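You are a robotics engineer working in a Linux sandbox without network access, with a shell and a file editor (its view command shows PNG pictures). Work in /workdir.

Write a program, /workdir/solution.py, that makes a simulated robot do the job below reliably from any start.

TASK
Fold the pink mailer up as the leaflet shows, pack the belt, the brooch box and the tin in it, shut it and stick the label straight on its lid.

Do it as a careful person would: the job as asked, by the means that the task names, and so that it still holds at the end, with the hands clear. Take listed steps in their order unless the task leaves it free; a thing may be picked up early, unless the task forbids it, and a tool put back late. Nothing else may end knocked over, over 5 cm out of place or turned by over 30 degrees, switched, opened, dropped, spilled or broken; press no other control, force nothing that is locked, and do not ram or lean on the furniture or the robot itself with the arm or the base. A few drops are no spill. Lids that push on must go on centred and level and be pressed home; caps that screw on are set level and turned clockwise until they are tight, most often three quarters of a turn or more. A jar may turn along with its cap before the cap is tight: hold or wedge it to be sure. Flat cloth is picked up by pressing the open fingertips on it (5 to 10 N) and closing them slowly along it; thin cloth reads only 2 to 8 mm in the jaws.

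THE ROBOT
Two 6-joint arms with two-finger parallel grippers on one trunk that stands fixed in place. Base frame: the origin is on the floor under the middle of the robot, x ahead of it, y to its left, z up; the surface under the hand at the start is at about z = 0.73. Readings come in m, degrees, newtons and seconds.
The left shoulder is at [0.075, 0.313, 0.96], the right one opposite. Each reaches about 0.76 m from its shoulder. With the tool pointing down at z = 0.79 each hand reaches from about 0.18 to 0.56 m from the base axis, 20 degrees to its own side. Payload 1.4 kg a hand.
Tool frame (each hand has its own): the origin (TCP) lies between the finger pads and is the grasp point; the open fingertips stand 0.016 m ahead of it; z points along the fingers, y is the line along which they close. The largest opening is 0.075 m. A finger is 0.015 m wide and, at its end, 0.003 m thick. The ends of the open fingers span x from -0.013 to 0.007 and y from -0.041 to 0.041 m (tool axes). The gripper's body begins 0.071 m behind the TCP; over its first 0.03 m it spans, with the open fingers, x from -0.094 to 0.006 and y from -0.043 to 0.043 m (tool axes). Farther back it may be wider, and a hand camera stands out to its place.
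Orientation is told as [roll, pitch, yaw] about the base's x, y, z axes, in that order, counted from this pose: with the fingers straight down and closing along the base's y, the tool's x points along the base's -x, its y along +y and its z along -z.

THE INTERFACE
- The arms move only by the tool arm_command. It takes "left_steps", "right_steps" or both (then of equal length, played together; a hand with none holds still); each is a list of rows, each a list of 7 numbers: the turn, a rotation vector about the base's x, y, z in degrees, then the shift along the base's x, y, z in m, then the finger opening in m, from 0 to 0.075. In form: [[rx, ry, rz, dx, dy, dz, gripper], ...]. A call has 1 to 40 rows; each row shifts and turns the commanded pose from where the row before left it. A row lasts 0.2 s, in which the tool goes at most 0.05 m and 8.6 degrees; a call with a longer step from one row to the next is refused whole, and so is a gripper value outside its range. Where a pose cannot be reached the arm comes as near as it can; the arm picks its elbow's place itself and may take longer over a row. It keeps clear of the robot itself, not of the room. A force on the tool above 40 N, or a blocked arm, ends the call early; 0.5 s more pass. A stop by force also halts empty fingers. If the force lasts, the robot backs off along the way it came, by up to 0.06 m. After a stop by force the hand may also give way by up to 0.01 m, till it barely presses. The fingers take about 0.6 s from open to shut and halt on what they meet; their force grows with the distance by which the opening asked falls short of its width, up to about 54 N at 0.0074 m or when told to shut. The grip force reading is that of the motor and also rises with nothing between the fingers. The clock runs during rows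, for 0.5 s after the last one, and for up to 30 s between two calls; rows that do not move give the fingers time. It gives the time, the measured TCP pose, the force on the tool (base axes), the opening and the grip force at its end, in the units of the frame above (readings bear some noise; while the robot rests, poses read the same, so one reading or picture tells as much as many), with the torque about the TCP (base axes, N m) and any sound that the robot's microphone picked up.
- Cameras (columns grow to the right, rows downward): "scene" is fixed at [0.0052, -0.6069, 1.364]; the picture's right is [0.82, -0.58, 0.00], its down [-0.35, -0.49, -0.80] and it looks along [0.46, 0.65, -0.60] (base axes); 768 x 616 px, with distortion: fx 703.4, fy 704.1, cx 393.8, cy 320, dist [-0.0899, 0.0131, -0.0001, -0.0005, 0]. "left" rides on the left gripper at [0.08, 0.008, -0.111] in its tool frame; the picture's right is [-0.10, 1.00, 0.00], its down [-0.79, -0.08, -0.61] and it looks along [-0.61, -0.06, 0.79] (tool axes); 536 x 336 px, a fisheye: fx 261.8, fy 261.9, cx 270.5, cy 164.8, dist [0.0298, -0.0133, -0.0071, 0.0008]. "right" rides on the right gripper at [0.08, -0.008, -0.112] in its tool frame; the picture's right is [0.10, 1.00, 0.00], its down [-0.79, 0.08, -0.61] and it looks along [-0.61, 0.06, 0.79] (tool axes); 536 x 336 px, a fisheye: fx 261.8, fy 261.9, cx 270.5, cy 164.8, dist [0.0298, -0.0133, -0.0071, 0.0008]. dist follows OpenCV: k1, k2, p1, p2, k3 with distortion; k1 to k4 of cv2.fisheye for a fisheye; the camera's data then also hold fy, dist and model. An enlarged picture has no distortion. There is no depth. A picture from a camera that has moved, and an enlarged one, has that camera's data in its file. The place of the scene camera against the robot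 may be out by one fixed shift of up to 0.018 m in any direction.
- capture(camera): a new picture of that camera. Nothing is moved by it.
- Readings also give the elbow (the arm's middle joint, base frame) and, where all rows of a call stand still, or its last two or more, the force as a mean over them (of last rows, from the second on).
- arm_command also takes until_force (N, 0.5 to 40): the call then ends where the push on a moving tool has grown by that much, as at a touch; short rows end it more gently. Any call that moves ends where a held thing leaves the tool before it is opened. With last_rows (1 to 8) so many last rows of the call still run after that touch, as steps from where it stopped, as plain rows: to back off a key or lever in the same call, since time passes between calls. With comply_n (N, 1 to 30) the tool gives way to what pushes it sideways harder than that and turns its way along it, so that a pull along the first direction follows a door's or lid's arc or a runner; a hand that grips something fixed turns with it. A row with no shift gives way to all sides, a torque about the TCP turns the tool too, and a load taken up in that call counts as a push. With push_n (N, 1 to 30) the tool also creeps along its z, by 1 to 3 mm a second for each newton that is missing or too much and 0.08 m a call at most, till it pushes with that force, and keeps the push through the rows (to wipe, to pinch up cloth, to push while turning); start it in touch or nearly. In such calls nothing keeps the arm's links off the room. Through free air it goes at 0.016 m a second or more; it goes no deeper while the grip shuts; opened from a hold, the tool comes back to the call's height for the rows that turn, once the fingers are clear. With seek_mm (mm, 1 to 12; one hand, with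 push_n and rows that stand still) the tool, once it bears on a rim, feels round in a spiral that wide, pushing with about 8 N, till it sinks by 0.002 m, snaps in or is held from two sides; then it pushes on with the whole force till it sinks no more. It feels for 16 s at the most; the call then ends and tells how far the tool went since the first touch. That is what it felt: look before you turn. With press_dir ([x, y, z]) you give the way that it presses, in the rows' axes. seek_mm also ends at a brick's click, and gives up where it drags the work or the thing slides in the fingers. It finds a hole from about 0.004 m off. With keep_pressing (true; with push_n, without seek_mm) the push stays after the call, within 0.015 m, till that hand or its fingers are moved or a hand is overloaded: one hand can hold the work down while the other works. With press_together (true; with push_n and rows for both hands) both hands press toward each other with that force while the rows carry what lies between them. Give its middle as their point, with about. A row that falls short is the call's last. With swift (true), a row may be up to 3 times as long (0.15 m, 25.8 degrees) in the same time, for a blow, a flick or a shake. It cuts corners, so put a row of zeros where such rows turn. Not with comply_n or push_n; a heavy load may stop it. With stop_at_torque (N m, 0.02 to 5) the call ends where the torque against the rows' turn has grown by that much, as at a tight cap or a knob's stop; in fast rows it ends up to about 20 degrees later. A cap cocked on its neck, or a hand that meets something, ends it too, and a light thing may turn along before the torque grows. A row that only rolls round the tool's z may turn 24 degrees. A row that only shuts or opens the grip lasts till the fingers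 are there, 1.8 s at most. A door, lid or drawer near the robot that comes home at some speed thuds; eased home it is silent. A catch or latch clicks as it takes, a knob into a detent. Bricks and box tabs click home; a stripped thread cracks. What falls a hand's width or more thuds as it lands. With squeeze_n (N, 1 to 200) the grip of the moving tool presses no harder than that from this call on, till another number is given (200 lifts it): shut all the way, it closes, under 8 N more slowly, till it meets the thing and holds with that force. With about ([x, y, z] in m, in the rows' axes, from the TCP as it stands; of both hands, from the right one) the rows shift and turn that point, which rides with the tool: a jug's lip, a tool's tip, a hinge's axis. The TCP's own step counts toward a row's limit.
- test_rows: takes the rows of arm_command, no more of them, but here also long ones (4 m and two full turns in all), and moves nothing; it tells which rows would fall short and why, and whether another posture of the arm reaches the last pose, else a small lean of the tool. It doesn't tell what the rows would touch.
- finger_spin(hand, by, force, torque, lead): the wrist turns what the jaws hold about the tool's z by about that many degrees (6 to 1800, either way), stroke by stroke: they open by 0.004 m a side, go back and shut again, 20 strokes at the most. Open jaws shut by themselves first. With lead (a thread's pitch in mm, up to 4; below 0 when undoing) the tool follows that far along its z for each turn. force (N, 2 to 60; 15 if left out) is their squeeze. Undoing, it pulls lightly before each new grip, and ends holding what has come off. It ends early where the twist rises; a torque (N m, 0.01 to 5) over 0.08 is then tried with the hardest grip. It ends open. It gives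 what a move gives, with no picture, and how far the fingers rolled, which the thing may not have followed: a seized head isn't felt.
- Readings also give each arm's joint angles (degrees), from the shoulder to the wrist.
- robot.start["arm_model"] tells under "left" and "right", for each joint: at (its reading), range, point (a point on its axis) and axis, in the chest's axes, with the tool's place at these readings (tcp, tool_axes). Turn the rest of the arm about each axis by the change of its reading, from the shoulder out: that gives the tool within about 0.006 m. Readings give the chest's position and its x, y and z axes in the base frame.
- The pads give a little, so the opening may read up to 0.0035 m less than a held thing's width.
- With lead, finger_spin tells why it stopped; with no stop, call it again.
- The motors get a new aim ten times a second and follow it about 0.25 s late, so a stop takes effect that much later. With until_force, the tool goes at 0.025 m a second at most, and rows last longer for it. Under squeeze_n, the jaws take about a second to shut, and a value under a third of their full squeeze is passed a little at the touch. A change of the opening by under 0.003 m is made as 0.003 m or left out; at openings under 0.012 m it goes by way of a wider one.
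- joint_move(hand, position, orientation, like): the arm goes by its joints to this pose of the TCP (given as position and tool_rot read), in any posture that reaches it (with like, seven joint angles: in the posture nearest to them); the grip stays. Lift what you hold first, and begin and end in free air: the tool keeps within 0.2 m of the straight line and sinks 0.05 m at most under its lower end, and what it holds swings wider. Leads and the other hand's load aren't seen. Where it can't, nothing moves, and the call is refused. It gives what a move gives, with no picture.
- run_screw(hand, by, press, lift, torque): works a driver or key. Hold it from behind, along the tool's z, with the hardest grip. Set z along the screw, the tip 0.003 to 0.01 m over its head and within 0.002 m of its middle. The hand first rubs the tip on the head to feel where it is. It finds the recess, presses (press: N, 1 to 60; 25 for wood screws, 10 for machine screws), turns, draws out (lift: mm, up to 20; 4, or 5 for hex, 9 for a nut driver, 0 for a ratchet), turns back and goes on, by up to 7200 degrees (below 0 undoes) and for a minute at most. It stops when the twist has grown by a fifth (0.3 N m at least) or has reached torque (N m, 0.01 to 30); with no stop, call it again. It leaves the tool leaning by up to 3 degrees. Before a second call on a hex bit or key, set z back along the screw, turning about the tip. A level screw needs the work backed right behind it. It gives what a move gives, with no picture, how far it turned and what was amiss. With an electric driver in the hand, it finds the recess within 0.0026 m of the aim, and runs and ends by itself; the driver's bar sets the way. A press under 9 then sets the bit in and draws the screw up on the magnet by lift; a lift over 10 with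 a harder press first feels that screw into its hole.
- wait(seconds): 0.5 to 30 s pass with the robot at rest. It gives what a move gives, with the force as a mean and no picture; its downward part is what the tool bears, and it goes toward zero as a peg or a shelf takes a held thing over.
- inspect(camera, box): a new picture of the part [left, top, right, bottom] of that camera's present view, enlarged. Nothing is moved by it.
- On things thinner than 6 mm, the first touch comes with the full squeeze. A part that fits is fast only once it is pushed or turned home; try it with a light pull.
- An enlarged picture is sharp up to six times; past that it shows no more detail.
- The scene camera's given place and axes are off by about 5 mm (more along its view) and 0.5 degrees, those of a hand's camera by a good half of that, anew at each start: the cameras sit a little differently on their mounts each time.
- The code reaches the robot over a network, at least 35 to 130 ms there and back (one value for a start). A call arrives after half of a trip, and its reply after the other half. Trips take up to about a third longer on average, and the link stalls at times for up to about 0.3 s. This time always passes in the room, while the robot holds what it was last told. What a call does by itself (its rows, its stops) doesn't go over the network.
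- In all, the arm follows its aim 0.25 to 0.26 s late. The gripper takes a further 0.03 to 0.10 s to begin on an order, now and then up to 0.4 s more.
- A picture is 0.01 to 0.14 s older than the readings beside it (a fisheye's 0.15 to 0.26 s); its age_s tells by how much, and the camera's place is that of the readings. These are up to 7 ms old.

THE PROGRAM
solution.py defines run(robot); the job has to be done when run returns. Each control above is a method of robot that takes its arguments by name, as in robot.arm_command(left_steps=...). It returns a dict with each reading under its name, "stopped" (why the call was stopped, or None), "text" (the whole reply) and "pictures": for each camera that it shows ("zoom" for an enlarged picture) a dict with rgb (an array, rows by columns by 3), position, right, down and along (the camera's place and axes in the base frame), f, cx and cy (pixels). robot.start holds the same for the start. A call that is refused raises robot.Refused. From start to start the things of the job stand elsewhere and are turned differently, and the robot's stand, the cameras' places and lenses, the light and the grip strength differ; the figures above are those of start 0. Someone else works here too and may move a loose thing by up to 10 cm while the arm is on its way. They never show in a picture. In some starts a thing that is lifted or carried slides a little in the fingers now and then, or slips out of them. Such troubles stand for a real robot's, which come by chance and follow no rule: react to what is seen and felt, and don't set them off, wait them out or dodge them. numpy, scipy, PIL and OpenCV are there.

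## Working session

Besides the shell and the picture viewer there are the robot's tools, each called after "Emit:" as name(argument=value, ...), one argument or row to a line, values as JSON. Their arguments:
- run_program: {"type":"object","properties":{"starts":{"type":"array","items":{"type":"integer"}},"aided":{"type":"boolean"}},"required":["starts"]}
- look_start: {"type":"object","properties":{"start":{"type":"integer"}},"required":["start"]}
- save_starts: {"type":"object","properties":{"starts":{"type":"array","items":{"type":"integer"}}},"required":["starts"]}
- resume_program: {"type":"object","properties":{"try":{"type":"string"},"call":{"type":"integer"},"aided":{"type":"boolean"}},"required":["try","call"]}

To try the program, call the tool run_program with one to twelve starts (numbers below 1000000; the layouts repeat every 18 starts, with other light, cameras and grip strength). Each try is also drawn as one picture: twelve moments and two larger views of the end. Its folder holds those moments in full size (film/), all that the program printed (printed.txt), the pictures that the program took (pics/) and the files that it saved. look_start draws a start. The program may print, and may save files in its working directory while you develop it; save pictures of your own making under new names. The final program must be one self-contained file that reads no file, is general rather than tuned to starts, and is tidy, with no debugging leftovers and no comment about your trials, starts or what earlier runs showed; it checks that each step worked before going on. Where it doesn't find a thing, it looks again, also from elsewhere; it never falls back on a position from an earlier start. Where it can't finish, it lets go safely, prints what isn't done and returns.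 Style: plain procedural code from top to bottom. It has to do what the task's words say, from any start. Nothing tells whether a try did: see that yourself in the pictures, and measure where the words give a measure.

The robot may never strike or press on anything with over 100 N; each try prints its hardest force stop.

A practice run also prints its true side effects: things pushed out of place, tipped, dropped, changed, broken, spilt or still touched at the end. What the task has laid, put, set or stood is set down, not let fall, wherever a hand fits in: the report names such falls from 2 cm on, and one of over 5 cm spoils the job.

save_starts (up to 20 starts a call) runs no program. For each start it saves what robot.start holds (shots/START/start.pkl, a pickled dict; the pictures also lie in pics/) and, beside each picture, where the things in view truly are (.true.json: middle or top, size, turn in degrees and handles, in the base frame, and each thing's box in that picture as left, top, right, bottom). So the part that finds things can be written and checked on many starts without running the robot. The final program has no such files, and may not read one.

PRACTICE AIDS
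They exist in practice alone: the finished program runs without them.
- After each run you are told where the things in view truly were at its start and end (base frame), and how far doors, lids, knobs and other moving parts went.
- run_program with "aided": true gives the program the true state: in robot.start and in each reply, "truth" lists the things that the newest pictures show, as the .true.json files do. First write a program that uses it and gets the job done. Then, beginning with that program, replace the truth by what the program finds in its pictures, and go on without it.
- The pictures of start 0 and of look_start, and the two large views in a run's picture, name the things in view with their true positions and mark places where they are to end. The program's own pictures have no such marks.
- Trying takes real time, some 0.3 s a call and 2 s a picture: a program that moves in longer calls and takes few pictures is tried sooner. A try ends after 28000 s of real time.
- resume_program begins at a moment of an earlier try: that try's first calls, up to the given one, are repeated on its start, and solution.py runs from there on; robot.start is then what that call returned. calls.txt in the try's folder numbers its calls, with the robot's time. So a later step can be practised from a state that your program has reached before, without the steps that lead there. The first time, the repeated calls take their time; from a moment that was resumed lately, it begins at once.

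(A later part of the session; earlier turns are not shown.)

```bash
cd /workdir; ls; wc -l src/* dev/*; cat build.sh
```

```text
build.sh
dev
devwrap.py
dry.py
exp.py
exp2.py
exp3.py
lib0.py
mont.py
old
pics
r.sh
res.sh
runs
shots
solution.py
src
start0
tmp
vis0.py
   155 src/10_geometry.py
   195 src/20_motion.py
   341 src/30_model.py
   232 src/40_vision.py
    55 src/45_look.py
    89 src/50_start.py
   187 src/60_moves.py
   112 src/70_place.py
   313 src/75_fold.py
   240 src/80_pack.py
    86 src/99_run.py
    11 dev/brief.py
    17 dev/cal.py
    24 dev/cal2.py
    56 dev/devlib.py
    60 dev/dry.py
    41 dev/explain.py
    11 dev/fr.py
     7 dev/grip.py
    13 dev/lag.py
    21 dev/lay.py
     8 dev/layouts.py
    17 dev/ld.py
     5 dev/lib.py
    17 dev/rect.py
    10 dev/rep.py
    35 dev/s_back.py
    27 dev/s_blade.py
    21 dev/s_pry.py
    31 dev/stiff.py
    32 dev/t_ba.py
    14 dev/t_search.py
     9 dev/tips.py
    13 dev/trk.py
  2505 total
#!/bin/bash
# build.sh [run call]   (STOP=n: stop before step n; EXP="files" are appended)
cd /workdir
if [ -n "$1" ]; then R="('$(ls -d /workdir/runs/$1*|head -1)',$2)"; else R=None; fi
(cat src/*.py dev/devlib.py $EXP; echo; echo "RESUME=$R; STOP=${STOP-99}"; cat devwrap.py) > solution.py
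```

```bash
cd /workdir; cat src/10_geometry.py src/20_motion.py
```

```text
"""Fold a roll-end mailer, pack three things in it, shut it and label it.

Lengths are in millimetres and angles in degrees, except where the robot is spoken to.
The mailer's own frame has its origin on the table under the middle of its base,
X to the right, Y toward the lid and Z up.
"""
import re

import cv2
import numpy as np
from scipy.optimize import least_squares
from scipy.spatial import ConvexHull
from scipy.spatial.transform import Rotation

HANDS = ("left", "right")
UP = np.array([0.0, 0.0, 1.0])
STATE = {}


class Failed(Exception):
    """A step did not work and cannot be mended."""


# ---------------------------------------------------------------- small geometry

def sin(a):
    return np.sin(np.radians(a))


def cos(a):
    return np.cos(np.radians(a))


def vec(*v):
    return np.array(v, float)


def unit(v):
    v = np.asarray(v, float)
    return v / np.linalg.norm(v, axis=-1, keepdims=True)


def dot(a, b):
    return (a * b).sum(-1, keepdims=True)


def cross(a, b):
    return a[..., [1, 2, 0]] * b[..., [2, 0, 1]] - a[..., [2, 0, 1]] * b[..., [1, 2, 0]]


def angle_of(x, y):
    return np.degrees(np.arctan2(y, x))


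def skew(v):
    return vec([0, -v[2], v[1]], [v[2], 0, -v[0]], [-v[1], v[0], 0])


def turn(rotvec):
    """Rotation matrix of a rotation vector."""
    angle = np.linalg.norm(rotvec)
    if angle < 1e-9:
        return np.eye(3)
    k = skew(np.asarray(rotvec, float) / angle)
    return np.eye(3) + sin(angle) * k + (1 - cos(angle)) * k @ k


def rotvec(R):
    return np.degrees(Rotation.from_matrix(R).as_rotvec())


def axes(z, x):
    """Tool axes with the fingers along z and the camera's side as near to x as can be."""
    z = unit(z)
    x = unit(x - z * dot(z, x))
    return np.stack([x, cross(z, x), z], -1)


def wrap(angle, period=360):
    return (angle + period / 2) % period - period / 2


# ---------------------------------------------------------------- the arms' kinematics
# A pose is that of the middle of the fingertips, which stand TIP ahead of the robot's TCP.
# These functions take one pose or an array of them.

TIP = 16.0
SIDE = {"left": -1, "right": 1}
SHOULDER = {"left": vec(60, 300, 960), "right": vec(60, -300, 960)}
UPPER_ARM, FOREARM, WRIST, HAND, ROLL_OFFSET, ELBOW_BEND = 264.0, 252.3, 74.0, 182.1, 44.5, 13.75
JOINT_LOW = vec(-148, -88, ELBOW_BEND, -88, 2, -118)
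JOINT_HIGH = vec(173, 118, 175, 88, 178, 118)
STIFFNESS = vec(80, 80, 80, 10, 10, 10) * np.pi / 180      # N m a degree
TOOL_DOWN = np.diag([-1.0, 1.0, -1.0])


def forward(hand, q):
    """Fingertip position, tool axes, joint axes and joint points at the joint angles q."""
    s = SIDE[hand]
    q = np.split(q, 6, -1)
    out = cos(s * q[0]) * (1, 0, 0) + sin(s * q[0]) * (0, 1, 0)
    across = cross(UP, out)
    a1 = 90 - q[1]
    a2 = a1 - q[2] + ELBOW_BEND
    a3 = a2 - q[3] - ELBOW_BEND
    shoulder = SHOULDER[hand] + 20 * out
    elbow = shoulder + UPPER_ARM * (cos(a1) * out + sin(a1) * UP)
    wrist = elbow + FOREARM * (cos(a2) * out + sin(a2) * UP)
    link = cos(a3) * out + sin(a3) * UP
    centre = wrist + WRIST * link
    k = cross(link, across)
    z = cos(s * (90 - q[4])) * link + sin(s * (90 - q[4])) * across
    x = -cos(s * q[5]) * k - sin(s * q[5]) * cross(z, k)
    return (centre + HAND * z + ROLL_OFFSET * x, np.stack([x, cross(z, x), z], -1),
            np.stack([s * UP + 0 * z, across, across, across, -s * k, s * z], -2),
            np.stack([SHOULDER[hand] + 0 * z, shoulder, elbow, wrist, centre, centre], -2))


def inverse(hand, p, R):
    """Joint angles for a pose, and how far they keep from their limits (below 0: out of reach)."""
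    s = SIDE[hand]
    x, z = R[..., 0], R[..., 2]
    centre = p - HAND * z - ROLL_OFFSET * x - SHOULDER[hand]
    out = unit(centre * (1, 1, 0))
    across = cross(UP, out)
    link = unit(z - across * dot(z, across))
    wrist = centre - WRIST * link
    r, h = dot(wrist, out) - 20, wrist[..., 2:]
    span = np.hypot(r, h)
    bend = np.arccos(np.clip((UPPER_ARM ** 2 + span ** 2 - FOREARM ** 2) / (2 * UPPER_ARM * span), -1, 1))
    a1 = angle_of(r, h) + np.degrees(bend)
    a2 = angle_of(r - UPPER_ARM * cos(a1), h - UPPER_ARM * sin(a1))
    a3 = angle_of(dot(link, out), link[..., 2:])
    k = cross(link, across)
    q = np.concatenate([s * angle_of(out[..., :1], out[..., 1:2]), 90 - a1, a1 - a2 + ELBOW_BEND,
                        wrap(a2 - a3 - ELBOW_BEND), 90 - s * angle_of(dot(z, link), dot(z, across)),
                        s * angle_of(-dot(x, k), -dot(x, cross(z, k)))], -1)
    return q, np.concatenate([q - JOINT_LOW, JOINT_HIGH - q, UPPER_ARM + FOREARM - span], -1).min(-1)


def jacobian(hand, q, point=None):
    """Shift (mm) and turn (degrees) of a point on the tool for a degree of each joint."""
    p, _, joint_axes, points = forward(hand, q)
    levers = (p if point is None else point)[..., None, :] - points
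    return np.concatenate([np.radians(cross(joint_axes, levers)), joint_axes], -1).swapaxes(-1, -2)


def gravity_torque(hand, q):
    """Rough torque (N m) that the arm's own weight puts on each joint."""
    _, R, joint_axes, points = forward(hand, q)
    centres = (points + np.roll(points, -1, -2)) / 2
    centres[..., 5, :] = points[..., 5, :] + R @ vec(10, 0, 70)
    borne = np.triu(np.ones((6, 6))) * 9.81 * vec(0, 1.2, 1.0, 0.45, 0.35, 0.7)
    levers = borne @ centres - borne.sum(1)[:, None] * points
    return dot(cross(levers, -UP), joint_axes)[..., 0] / 1000


# ---------------------------------------------------------------- moving the arms
# Paths are planned for the true fingertips. The commands differ from them by the calibrated
# errors of the joints, by what the soft joints need to push with a given force, and by their friction.

ARM = {}
# Rows: the joints' offsets, their sag for each N m, and the shift and turn of the camera on its mount.
USUAL_ERRORS = np.array([[0] * 6, [0, 0.06, 0.07, 0.45, 0.4, 0], [0] * 6], float)
ERROR_SPREAD = np.array([[2] * 6, [0, 0.03, 0.05, 0.2, 0.2, 0], [3, 3, 3, 0.3, 0.3, 0.3]])
FLEX = vec(0.06, 0.06, 0.07, 0.45, 0.4, 0.4)             # degrees a N m by which the links give, unseen by the motors
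FRICTION = vec(0.2, 0.45, 0.4, 0.35, 0.25, 0.25)       # degrees by which a joint trails its command
MOST_LAG = vec(7.5, 7.5, 7.5, 11, 11, 11)                # degrees by which a command may lead a joint


def start_arms(robot):
    STATE.update({"robot": robot, "reply": robot.start, "heard": "", "at work on": ()})
    for hand in HANDS:
        ARM[hand] = dict(zip(("offset", "sag", "mount"), USUAL_ERRORS), way_out=[])
        (p, R), (eye, camera_axes) = read_pose(hand), given_pose(robot.start["pictures"][hand])
        ARM[hand]["camera"] = (R.T @ (eye - p), R.T @ camera_axes)
        restart_arm(hand, 1000 * robot.start[hand + "_finger_gap"])


def pose(p, R, gap=0.0, force=(0, 0, 0), finger=0):
    """A waypoint. With finger +1 or -1, p is the end of that finger's pad instead of the middle."""
    return dict(p=np.asarray(p, float) - finger * gap / 2 * R[..., 1], R=R, gap=float(gap),
                force=np.asarray(force, float), torque=np.zeros(3), finger=finger)


def contact(way):
    return way["p"] + np.asarray(way["finger"] * way["gap"] / 2)[..., None] * way["R"][..., 1]


def read_pose(hand):
    reply = STATE["reply"]
    R = Rotation.from_euler("xyz", reply[hand + "_tool_rot"], degrees=True).as_matrix() @ TOOL_DOWN
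    return 1000 * vec(*reply[hand + "_position"]) + TIP * R[:, 2], R


def given_pose(picture):
    """The place and axes of a camera as its picture tells them."""
    u, _, v = np.linalg.svd(np.array([picture["right"], picture["down"], picture["along"]]).T)
    return 1000 * np.array(picture["position"]), u @ v


def read_joints(hand):
    return inverse(hand, *read_pose(hand))[0]


def joint_error(hand, q, load=0.0):
    """By how much the joints truly stand off their readings, while they push with these torques."""
    return ARM[hand]["offset"] + ARM[hand]["sag"] * gravity_torque(hand, q) - FLEX * load


def true_pose(hand):
    q = read_joints(hand)
    return forward(hand, q + joint_error(hand, q, ARM[hand]["load"]))[:2]


def read_gap(hand):
    return 1000 * STATE["reply"][hand + "_finger_gap"]


def restart_arm(hand, gap):
    """Take the pose that the arm reads as the one it is commanded to, as after a stop."""
    ARM[hand].update(command=read_pose(hand), q=read_joints(hand), drift=np.zeros(6), trim=np.zeros(6), load=0.0)
    ARM[hand]["aim"] = pose(*true_pose(hand), min(gap, 75))


def between(a, b, t):
    w = {k: a[k] + t * (b[k] - a[k]) for k in ("p", "gap", "force", "torque", "finger")}
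    return {**b, **w, "R": turn(t * rotvec(b["R"] @ a["R"].T)) @ a["R"]}


def push_torque(hand, q, way):
    """The joints' torques for a waypoint's force; less if the arm would lag so far as to count as blocked."""
    wrench = np.concatenate([np.degrees(way["force"]) / 1000, way["torque"]], -1)
    torque = (wrench[..., None] * jacobian(hand, q, contact(way))).sum(-2)
    return torque / np.maximum(1, np.abs(torque / STIFFNESS / MOST_LAG).max(-1, keepdims=True))


def as_commanded(hand, way):
    """The pose that the robot is told for a waypoint, which is the one that its own guard looks at."""
    q = inverse(hand, way["p"], way["R"])[0]
    torque = push_torque(hand, q, way)
    p, R = forward(hand, q - joint_error(hand, q, torque) + torque / STIFFNESS)[:2]
    return {**way, "p": p, "R": R}


def row_to(hand, way):
    """The row of arm_command that takes a hand to a waypoint close by."""
    arm = ARM[hand]
    q, margin = inverse(hand, way["p"], way["R"])
    if margin < 0:
        raise Failed(f"a place is out of the {hand} arm's reach")
    torque = push_torque(hand, q, way)
    q = q - joint_error(hand, q, torque)
    arm["drift"] = np.clip(arm["drift"] + (q - arm["q"]) / 0.25, -1, 1)
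    arm["trim"] = arm["trim"] * np.exp(-np.abs(q - arm["q"]) / 3)
    p, R = forward(hand, q + torque / STIFFNESS + FRICTION * arm["drift"] + arm["trim"])[:2]
    p0, R0 = arm["command"]
    shift = (p - TIP * R[:, 2]) - (p0 - TIP * R0[:, 2])
    arm.update(command=(p, R), aim=way, q=q, load=torque)
    return [*rotvec(R @ R0.T), *(shift / 1000), float(np.clip(way.get("shut", way["gap"]), 0, 75)) / 1000]


def play(ways, **options):
    """Play as many waypoints, a row each, as fit in one call. Gives how many were passed, and any reason to stop."""
    before = {hand: dict(ARM[hand]) for hand in ways[0]}
    steps, numbers = {hand + "_steps": [] for hand in before}, []
    try:
        for number, way in enumerate(ways):
            if len(numbers) > 35:
                break
            rows = [row_to(hand, way[hand]) for hand in before]
            count = int(max(max(np.linalg.norm(r[:3]) / 8.4, np.linalg.norm(r[3:6]) / 0.048) for r in rows)) + 1
            numbers += [number] * count
            for step, r in zip(steps.values(), rows):
                step += [[float(v) / count for v in r[:6]] + [r[6]]] * count
        verdict = STATE["robot"].test_rows(**steps)["text"]
        if "fall short" in verdict:
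            raise Failed("the arms cannot make a move: " + verdict)
    except Failed:
        ARM.update(before)
        raise
    STATE["reply"] = STATE["robot"].arm_command(**steps, **options)
    STATE["heard"] += STATE["reply"].get("heard") or ""
    stop = STATE["reply"]["stopped"]
    row = re.search(r"row (\d+)", stop or "")
    return numbers[int(row[1]) - 1] if row else numbers[-1] + 1, stop


def spaced(paths, speed, spin, push):
    """The hands' waypoints for each row, at so many mm, degrees and newtons a row."""
    paths = {hand: [ARM[hand]["aim"]] + (path if isinstance(path, list) else [path]) for hand, path in paths.items()}
    longest = max(map(len, paths.values()))
    paths = {hand: path + path[-1:] * (longest - len(path)) for hand, path in paths.items()}
    ways = []
    for i in range(1, longest):
        count = max(max(np.linalg.norm(path[i]["p"] - path[i - 1]["p"]) / speed,
                        np.linalg.norm(rotvec(path[i]["R"] @ path[i - 1]["R"].T)) / spin,
                        np.linalg.norm(path[i]["force"] - path[i - 1]["force"]) / push,
                        abs(path[i]["gap"] - path[i - 1]["gap"]) / 25) for path in paths.values())
        count = max(1, int(np.ceil(count - 1e-6)))
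        ways += [{hand: between(path[i - 1], path[i], (k + 1) / count) for hand, path in paths.items()}
                 for k in range(count)]
    return ways


def move(paths, speed=20.0, spin=6.0, push=4.0, rest=1, patience=2, **options):
    """Lead one hand or both through waypoints. A stop slackens both arms; they go on gently, so many times."""
    ways = spaced(paths, speed, spin, push)
    ways += ways[-1:] * rest
    while ways:
        passed, stop = play(ways, **options)
        ways = ways[passed:]
        if stop:
            note("STOP", stop[:70])  #dev
            aims = {hand: ARM[hand]["aim"] for hand in HANDS}
            for hand, aim in aims.items():
                restart_arm(hand, aim["gap"])
                ARM[hand]["aim"]["shut"] = aim.get("shut", aim["gap"])
            patience -= 1
            if patience < 0:
                raise Failed("an arm was stopped: " + stop)
            ways = [{**aims, **way} for way in ways]
            ways = spaced(ways[0] if ways else aims, 3, 2, 1.5) + ways[1:]


def jump(hand, way):
    """Go by the joints to a pose in free air; this also tells the robot the exact command."""
    q = inverse(hand, way["p"], way["R"])[0]
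    q = q - joint_error(hand, q)
    p, R = forward(hand, q)[:2]
    STATE["reply"] = STATE["robot"].joint_move(
        hand=hand, position=[float(v) for v in (p - TIP * R[:, 2]) / 1000],
        orientation=[float(v) for v in Rotation.from_matrix(R @ TOOL_DOWN).as_euler("xyz", degrees=True)],
        like=[float(v) for v in np.insert(q, 2, 0)])
    ARM[hand].update(command=(p, R), aim=dict(way, gap=ARM[hand]["aim"]["gap"]), q=q, drift=np.zeros(6), trim=np.zeros(6))


def settle(hand, tolerance=1.0):
    """In free air, nudge the joints until the fingertips are where they are meant to be."""
    for _ in range(4):
        arm = ARM[hand]
        lag = arm["q"] - read_joints(hand)
        slope = jacobian(hand, arm["q"])[:3]
        if np.linalg.norm(slope @ lag) < tolerance:
            break
        large = np.linalg.norm(slope * lag, axis=0) > tolerance / 2
        arm["trim"] = arm["trim"] + np.where(large & (lag * arm["drift"] > 0), lag, 0)
        arm["drift"] = np.where(large, np.sign(lag), arm["drift"])
        move({hand: arm["aim"]}, rest=0)
    note("settle", hand, _, jacobian(hand, arm["q"])[:3] @ (arm["q"] - read_joints(hand)))  #dev
```

```bash
cd /workdir; cat src/30_model.py
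```

```text
# ---------------------------------------------------------------- the mailer as hinged panels

CARD = 3.0
TABLE = 730.0
MAILER = dict(place=vec(380, -60, TABLE), yaw=-90.0, folds={})


def circle(x, y, radius, first, last, count):
    return [(x + radius * cos(a), y + radius * sin(a)) for a in np.linspace(first, last, count)]


def mirror(points, sx=1, sy=1):
    """Mirrored points, still anticlockwise."""
    return [(sx * x, sy * y) for x, y in points][::sx * sy]


def edge_samples(lines):
    """Points (x, y, dx, dy) about 4 mm apart along the lines."""
    samples = []
    for line in lines:
        for a, b in zip(np.array(line[:-1], float), np.array(line[1:], float)):
            count = max(1, round(np.linalg.norm(b - a) / 4))
            samples += [[*(a + (b - a) * (i + 0.5) / count), *unit(b - a)] for i in range(count)]
    return np.array(samples).reshape(-1, 4)


def blank_panels():
    """Each panel's parent, crease, outline and cut edges on the flat blank."""
    panels = {}

    def add(name, parent, crease, outline, cuts):
        panels[name] = dict(parent=parent, crease=vec(*crease, 0), outline=np.array(outline, float),
                            out=np.sign(vec(*crease, 0)), cuts=edge_samples(cuts), hull=ConvexHull(outline).equations)

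    slot = [(79.3, 16.8), (79.3, 39.5), (84.3, 39.5), (84.3, 16.8), (79.3, 16.8)]
    rim = [(-85, -114.7), *circle(0, -114.7, 11, 180, 0, 7), (85, -114.7)]
    tuck = [(72.5, 218.5), *circle(52, 253, 20.5, 0, 90, 5)]
    tuck += mirror(tuck, -1)
    ear = [(85, 57), (130.5, 57), (134.3, 61.5), (134.3, 96.8), (109.5, 111.2), (85, 112.4)]
    wing = [(77.5, 117.5), (85, 118.7), (96.7, 124.4), (109.5, 135.4), (120.3, 148.7), (128.6, 162), (128.6, 194),
            (77.5, 212.4)]
    outer = [(88, -55.3), (149.5, -55.3), (149.5, 55.3), (88, 55.3)]
    inner = [(156.5, -51), (214.5, -48.2), (214.5, 48.2), (156.5, 51)]
    add("base", None, (0, 0), [(-88, -54), (88, -54), (88, 54), (-88, 54)],
        [mirror(slot, sx, sy) for sx in (1, -1) for sy in (1, -1)])
    add("front wall", "base", (0, -54), [(-85, -54), *rim, (85, -54)], [rim])
    add("back wall", "base", (0, 54), [(85, 54), (85, 115), (-85, 115), (-85, 54)], [])
    add("lid", "back wall", (0, 115), [(77.5, 115), (77.5, 218.5), (-77.5, 218.5), (-77.5, 115)], [])
    add("tuck", "lid", (0, 218.5), tuck, [tuck])
    for side, s in SIDE.items():
        add(side + " front ear", "front wall", (85 * s, 0), mirror(ear, s, -1), [mirror(ear, s, -1)])
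        add(side + " back ear", "back wall", (85 * s, 0), mirror(ear, s), [mirror(ear, s)])
        add(side + " lid wing", "lid", (77.5 * s, 0), mirror(wing, s), [mirror(wing, s)])
        add(side + " outer wall", "base", (88 * s, 0), mirror(outer, s),
            [mirror([(95, -55.3), outer[1]], s, sy) for sy in (1, -1)])
        add(side + " wall top", side + " outer wall", (149.5 * s, 0),
            mirror([(149.5, -51), inner[0], inner[3], (149.5, 51)], s), [])
        add(side + " inner wall", side + " wall top", (156.5 * s, 0), mirror(inner, s),
            [mirror(inner[:2] + [(214.5, -39)], s, sy) for sy in (1, -1)] + [mirror([(214.5, -16), (214.5, 16)], s)])
    return panels


PANELS = blank_panels()


def panel_frames(mailer):
    """For each panel (R, t): a point of the flat blank's middle plane lies at R @ point + t."""
    frames = {"base": (turn(mailer["yaw"] * UP), mailer["place"] + CARD / 2 * UP)}
    for name, panel in PANELS.items():
        if panel["parent"]:
            R0, t0 = frames[panel["parent"]]
            R = turn(cross(panel["out"], UP) * mailer["folds"].get(name, 0))
            frames[name] = (R0 @ R, t0 + R0 @ (panel["crease"] - R @ panel["crease"]))
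    return frames


def within(outline, points):
    a, b = outline, np.roll(outline, -1, 0)
    x, y = points[:, :1], points[:, 1:2]
    crossing = x < (b[:, 0] - a[:, 0]) * (y - a[:, 1]) / (b[:, 1] - a[:, 1] + 1e-9) + a[:, 0]
    return (((a[:, 1] > y) != (b[:, 1] > y)) & crossing).sum(1) % 2 == 1


def first_hit(frames, eye, points):
    """Where the rays from the eye first meet card: 1 at the points themselves, infinite if nowhere."""
    nearest = np.full(len(points), np.inf)
    for name, (R, t) in frames.items():
        e, q = (eye - t) @ R, (points - t) @ R
        along = (np.sign(e[2]) * CARD / 2 - e[2]) / (q[:, 2] - e[2] + 1e-9)
        met = (along > 0) & within(PANELS[name]["outline"], e + along[:, None] * (q - e))
        nearest = np.where(met, np.minimum(along, nearest), nearest)
    return nearest


def on_mailer(*point):
    return MAILER["place"] + along_mailer(*point)


def along_mailer(*direction):
    return turn(MAILER["yaw"] * UP) @ vec(*direction)


def in_mailer(point):
    return (point - MAILER["place"]) @ turn(MAILER["yaw"] * UP)


def fold(name):
    return MAILER["folds"].get(name, 0.0)


def folded(changes=(), without=()):
    """The panels' frames as they are, or as they would be with some folds changed."""
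    frames = panel_frames({**MAILER, "folds": {**MAILER["folds"], **dict(changes)}})
    return {name: frame for name, frame in frames.items() if name not in without}


def on_panel(name, x, y):
    """Where a point of the flat blank now is, in the mailer's frame."""
    R, t = folded()[name]
    return in_mailer(R @ vec(x, y, 0) + t)


def panel_axes(name, changes=()):
    """Where the flat blank's X, Y and Z now point on a panel, in the mailer's frame."""
    return (turn(-MAILER["yaw"] * UP) @ folded(changes)[name][0]).T


# ---------------------------------------------------------------- room for the hands

def gripper_balls():
    """Rows (x, y, z, radius, finger) that roughly fill the shut gripper, from its fingertips."""
    balls = []
    for z, half in ((-3, 1.6), (-10, 2.3), (-19, 3.4), (-30, 5), (-42, 7.5), (-55, 10.5), (-70, 13.5)):
        far = np.interp(-z, (0, 51, 71), (-6, -55, -94))
        for x in np.linspace(6 - half, far + half, 2 + int((6 - far) / 18)):
            balls += [(x, s * half, z, half, s) for s in (1, -1)]
    balls += [(x, y, -102, 17, 0) for x in (-9, -33, -56, -79) for y in (-27, 0, 27)]
    balls += [(-ROLL_OFFSET, 0, z, 36, 0) for z in (-130, -155, -182)]
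    balls += [(x, 0, -140, 12, 0) for x in (5, 30, 55)] + [(84, 0, -135, 24, 0)]
    return np.array(balls)


GRIPPER = gripper_balls()
RADII = np.r_[GRIPPER[:, 3], 38, [46] * 5]
# The room that each ball should keep from the card, which the fingertips are meant to touch.
CARD_ROOM = np.r_[np.minimum(-0.22 * GRIPPER[:, 2] - 3, 18), [18] * 6]
# Boxes are (middle, yaw, half size).
BODY = [(vec(0, 0, 829), 0.0, vec(155, 480, 21)), (vec(60, 300, 900), 0.0, vec(55, 55, 70)),
        (vec(60, -300, 900), 0.0, vec(55, 55, 70))]
ROOM = {}


def arm_balls(hand, way):
    """Middles of the balls round the gripper, the wrist and the forearm."""
    local = GRIPPER[:, :3] + np.multiply.outer(way["gap"], GRIPPER[:, 4:] * (0, 0.5, 0))
    _, _, joint_axes, joints = forward(hand, inverse(hand, way["p"], way["R"])[0])
    motor = joints[..., 4:5, :] - 64 * SIDE[hand] * joint_axes[..., 4:5, :]
    links = vec([0, 0.5, 0.5], [0, 1, 0], [0.2, 0.8, 0], [0.4, 0.6, 0], [0.6, 0.4, 0]) @ joints[..., 2:5, :]
    return np.concatenate([way["p"][..., None, :] + local @ way["R"].swapaxes(-1, -2), motor, links], -2)


def box_gaps(points, boxes):
    return np.min([np.linalg.norm(np.maximum(np.abs((points - middle) @ turn(yaw * UP)) - half, 0), axis=-1)
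                   for middle, yaw, half in boxes], 0)


def hand_gaps(balls, others):
    squares = dot(balls, balls) + dot(others, others)[:, 0] - 2 * balls @ others.T
    return (np.sqrt(np.abs(squares)) - RADII).min(-1) - RADII


def card_gaps(balls, frames):
    least = balls[..., 2] - MAILER["place"][2]
    for name, (R, t) in frames.items():
        hull, local = PANELS[name]["hull"], (balls - t) @ R
        aside = np.maximum((local[..., :2] @ hull[:, :2].T + hull[:, 2]).max(-1), 0)
        least = np.minimum(least, np.hypot(aside, local[..., 2]) - CARD / 2)
    return least - RADII


def other(hand):
    return HANDS[1 - HANDS.index(hand)]


def room_gaps(hand, way, beside):
    """For each ball, how far it keeps from the robot, the things about and the other hand's poses beside it."""
    order = as_commanded(hand, way)
    balls, told = arm_balls(hand, way), arm_balls(hand, order)
    things = [box for name, box in ROOM.items() if name not in STATE["at work on"]]
    gaps = [box_gaps(balls, BODY + things) - RADII, box_gaps(told, BODY) - RADII]
    for theirs in beside:
        gaps += [hand_gaps(balls, arm_balls(other(hand), theirs)) - 6,
                 hand_gaps(told, arm_balls(other(hand), as_commanded(other(hand), theirs)))]
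    return np.min(gaps, 0)


def crowding(hand, way, shapes, beside=None):
    """How short of room a pose is, or each of an array of them; infinite if it cannot be taken."""
    order = as_commanded(hand, way)
    joints = np.minimum(inverse(hand, way["p"], way["R"])[1], inverse(hand, order["p"], order["R"])[1])
    short = 20 - room_gaps(hand, way, [ARM[other(hand)]["aim"]] if beside is None else beside)
    balls = arm_balls(hand, way)
    for frames in shapes:
        short = np.maximum(short, CARD_ROOM - card_gaps(balls, frames))
    short = np.maximum(np.concatenate([short, 24 - 2 * joints[..., None]], -1), 0)
    return np.where(short.max(-1) < 18, short.max(-1) ** 2 + 0.2 * (short ** 2).sum(-1), np.inf)


def least_crowded(hand, paths, shapes=None, beside=None):
    """(cost, path) of the first of several paths with enough room, or else of the one with the most."""
    best = (np.inf, None)
    for path in paths:
        ways = {k: np.array([way[k] for way in path]) for k in ("p", "R", "gap", "force", "torque", "finger")}
        cost = crowding(hand, ways, [folded()] if shapes is None else shapes, beside).max()
        if cost < best[0]:
            best = (cost, path)
        if cost < 40:
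            break
    return best


def roomiest(hand, paths, shapes=None, beside=None):
    cost, path = least_crowded(hand, paths, shapes, beside)
    note("room", hand, cost)  #dev
    if path is None:
        raise Failed(f"there is no room for the {hand} hand to work")
    return path


def home(hand, gap=0.0):
    return pose(vec(250, -380 * SIDE[hand], 940), TOOL_DOWN, gap)


def clearance(hand, way, bulk=0.0):
    """How far an arm keeps from everything, with a thing of some bulk at its fingertips."""
    gaps = np.minimum(card_gaps(arm_balls(hand, way), folded()), room_gaps(hand, way, [ARM[other(hand)]["aim"]]))
    return (gaps - bulk * (CARD_ROOM < 0)).min(-1)


def travel(hand, goal, rest=1, bulk=0.0):
    """Go through free air to a pose, by a detour if the straight way in the joints is not clear."""
    start = ARM[hand]["aim"]
    (first, _), (last, margin), (away, _) = (inverse(hand, w["p"], w["R"]) for w in (start, goal, home(hand)))
    if margin < 0:
        raise Failed(f"a place is out of the {hand} arm's reach")
    ends = [(w["p"], min(clearance(hand, w, bulk), 25) - 3) for w in (start, goal)]
    chance = np.random.default_rng(0)
    for attempt in range(400):
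        pull = min(0.3 + attempt / 16, 1)
        leads = [inverse(hand, w["p"] + pull * (chance.uniform(0, 70) * UP - chance.uniform(0, 90) * w["R"][:, 2]), w["R"])[0]
                 for w in (start, goal)]
        vias = [q + pull * chance.uniform(0, 1) * (away - q) * (1, 1, 1, 1, 1, chance.uniform(0, 1))
                + pull * chance.normal(0, 8, 6) for q in leads]
        vias = [leads[0], *vias, leads[1]] if attempt % 2 == 0 else leads
        corners = [first] + [np.clip(q, JOINT_LOW + 3, JOINT_HIGH - 3) for q in vias if attempt] + [last]
        joints = np.vstack([np.linspace(a, b, int(np.abs((b - a) / vec(4, 4, 4, 7, 7, 8)).max()) + 2)[1:]
                            for a, b in zip(corners[:-1], corners[1:])])
        p, R = forward(hand, joints)[:2]
        gain = 0.15 if attempt < 150 else 0.05
        needed = np.minimum(22, np.minimum(*(c + gain * np.linalg.norm(p - end, axis=1) for end, c in ends)))
        gaps = np.interp(np.linspace(0, 1, len(p) + 1)[1:], (0.4, 0.7), (start["gap"], goal["gap"]))
        if (clearance(hand, dict(pose(p, R), gap=gaps), bulk) > needed).all():
            move({hand: [dict(goal, p=a, R=b, gap=c) for a, b, c in zip(p, R, gaps)]}, speed=45, spin=8.3, rest=rest, patience=0)
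            return
    raise Failed(f"there is no free way for the {hand} arm")


# ---------------------------------------------------------------- how to hold the hand along a stroke

def all_stances():
    """Tool axes in the mailer's frame, about 15 degrees apart, from straight down to nearly level."""
    stances = []
    for tilt, step in ((0, 360), (12, 45), (23, 30), (34, 15), (45, 15), (56, 15), (66, 15)):
        for heading in range(0, 360, step):
            lean = turn(tilt * cross(vec(cos(heading), sin(heading), 0), UP))
            stances += [lean @ turn(spin * UP) @ TOOL_DOWN for spin in range(0, 360, 15)]
    return np.array(stances)


STANCES = all_stances()
CAMERA_SIDE, JAW_LINE, POINTING = STANCES.transpose(2, 0, 1)


def knot(point, push=(0, 0, 0), folds=(), force=(0, 0, 0), gap=0.0, finger=0, only=True, panel=None):
    """A place, in the mailer's frame, where a fingertip touches a panel while it pushes one way."""
    return dict(point=vec(*point), push=vec(*push), shapes=[folded(f) for f in (folds if isinstance(folds, list) else [folds])],
                force=vec(*force), gap=gap, finger=finger, only=np.broadcast_to(only, len(STANCES)), panel=panel)


def overlap(hand, k, way):
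    """How far the fingers would reach through the panel that their tip is to push."""
    (R, t), hull = k["shapes"][0][k["panel"]], PANELS[k["panel"]]["hull"]
    local = (arm_balls(hand, way) - t) @ R
    aside = (local[..., :2] @ hull[:, :2].T + hull[:, 2]).max(-1)
    depth = np.sign(along_mailer(*k["push"]) @ R[:, 2]) * local[..., 2] + CARD / 2
    return np.maximum(np.minimum(depth, 3 - aside) + RADII, 0)[..., np.flatnonzero(GRIPPER[:, 4])].max(-1)


def knot_pose(k, stance):
    """The fingertip stands back from the card by what it measures that way."""
    back = np.abs(k["push"] @ STANCES[stance]) @ (4.5, 1.5 if k["finger"] else 3.0, 0)
    return pose(MAILER["place"] + (k["point"] - back[..., None] * k["push"]) @ turn(MAILER["yaw"] * UP).T,
                turn(MAILER["yaw"] * UP) @ STANCES[stance], k["gap"], along_mailer(*k["force"]), k["finger"])


def knot_costs(hand, k, beside=None):
    """The stances that can be taken at a knot, how short of room they are, and their joint angles."""
    stances = np.flatnonzero(k["only"])
    way = knot_pose(k, stances)
    q, margin = inverse(hand, way["p"], way["R"])
    stances, q = stances[margin > 3], q[margin > 3]
    way = knot_pose(k, stances)
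    cost = crowding(hand, way, k["shapes"], beside) + (4 * overlap(hand, k, way) ** 2 if k["panel"] else 0)
    best = np.argsort(cost)[:min(500, np.isfinite(cost).sum())]
    return stances[best], cost[best], q[best]


def plan(hand, knots, beside=None):
    """Waypoints through the knots, with the hand turned so that it has room and turns little."""
    layers = []
    for k in knots:
        stances, cost, q = knot_costs(hand, k, beside)
        before = None
        if layers and len(stances):
            last, total, last_q, _ = layers[-1]
            cosines = (STANCES[stances].reshape(-1, 9) @ STANCES[last].reshape(-1, 9).T - 1) / 2
            swing = np.degrees(np.arccos(np.clip(cosines, -1, 1)))
            steps = total + np.where((swing < 25) & (np.abs(q[:, None] - last_q).max(2) < 45), 0.1 * swing ** 2, np.inf)
            before, cost = steps.argmin(1), cost + steps.min(1)
        if not np.isfinite(cost).any():
            note("no plan at", len(layers), k["point"], len(stances))  #dev
            raise Failed(f"there is no room for the {hand} hand to work")
        layers.append((stances, cost, q, before))
    ways, choice = [], layers[-1][1].argmin()
    note("plan", hand, layers[-1][1].min())  #dev
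    for k, (stances, _, _, before) in zip(knots[::-1], layers[::-1]):
        ways.insert(0, knot_pose(k, stances[choice]))
        choice = None if before is None else before[choice]
    return ways
```

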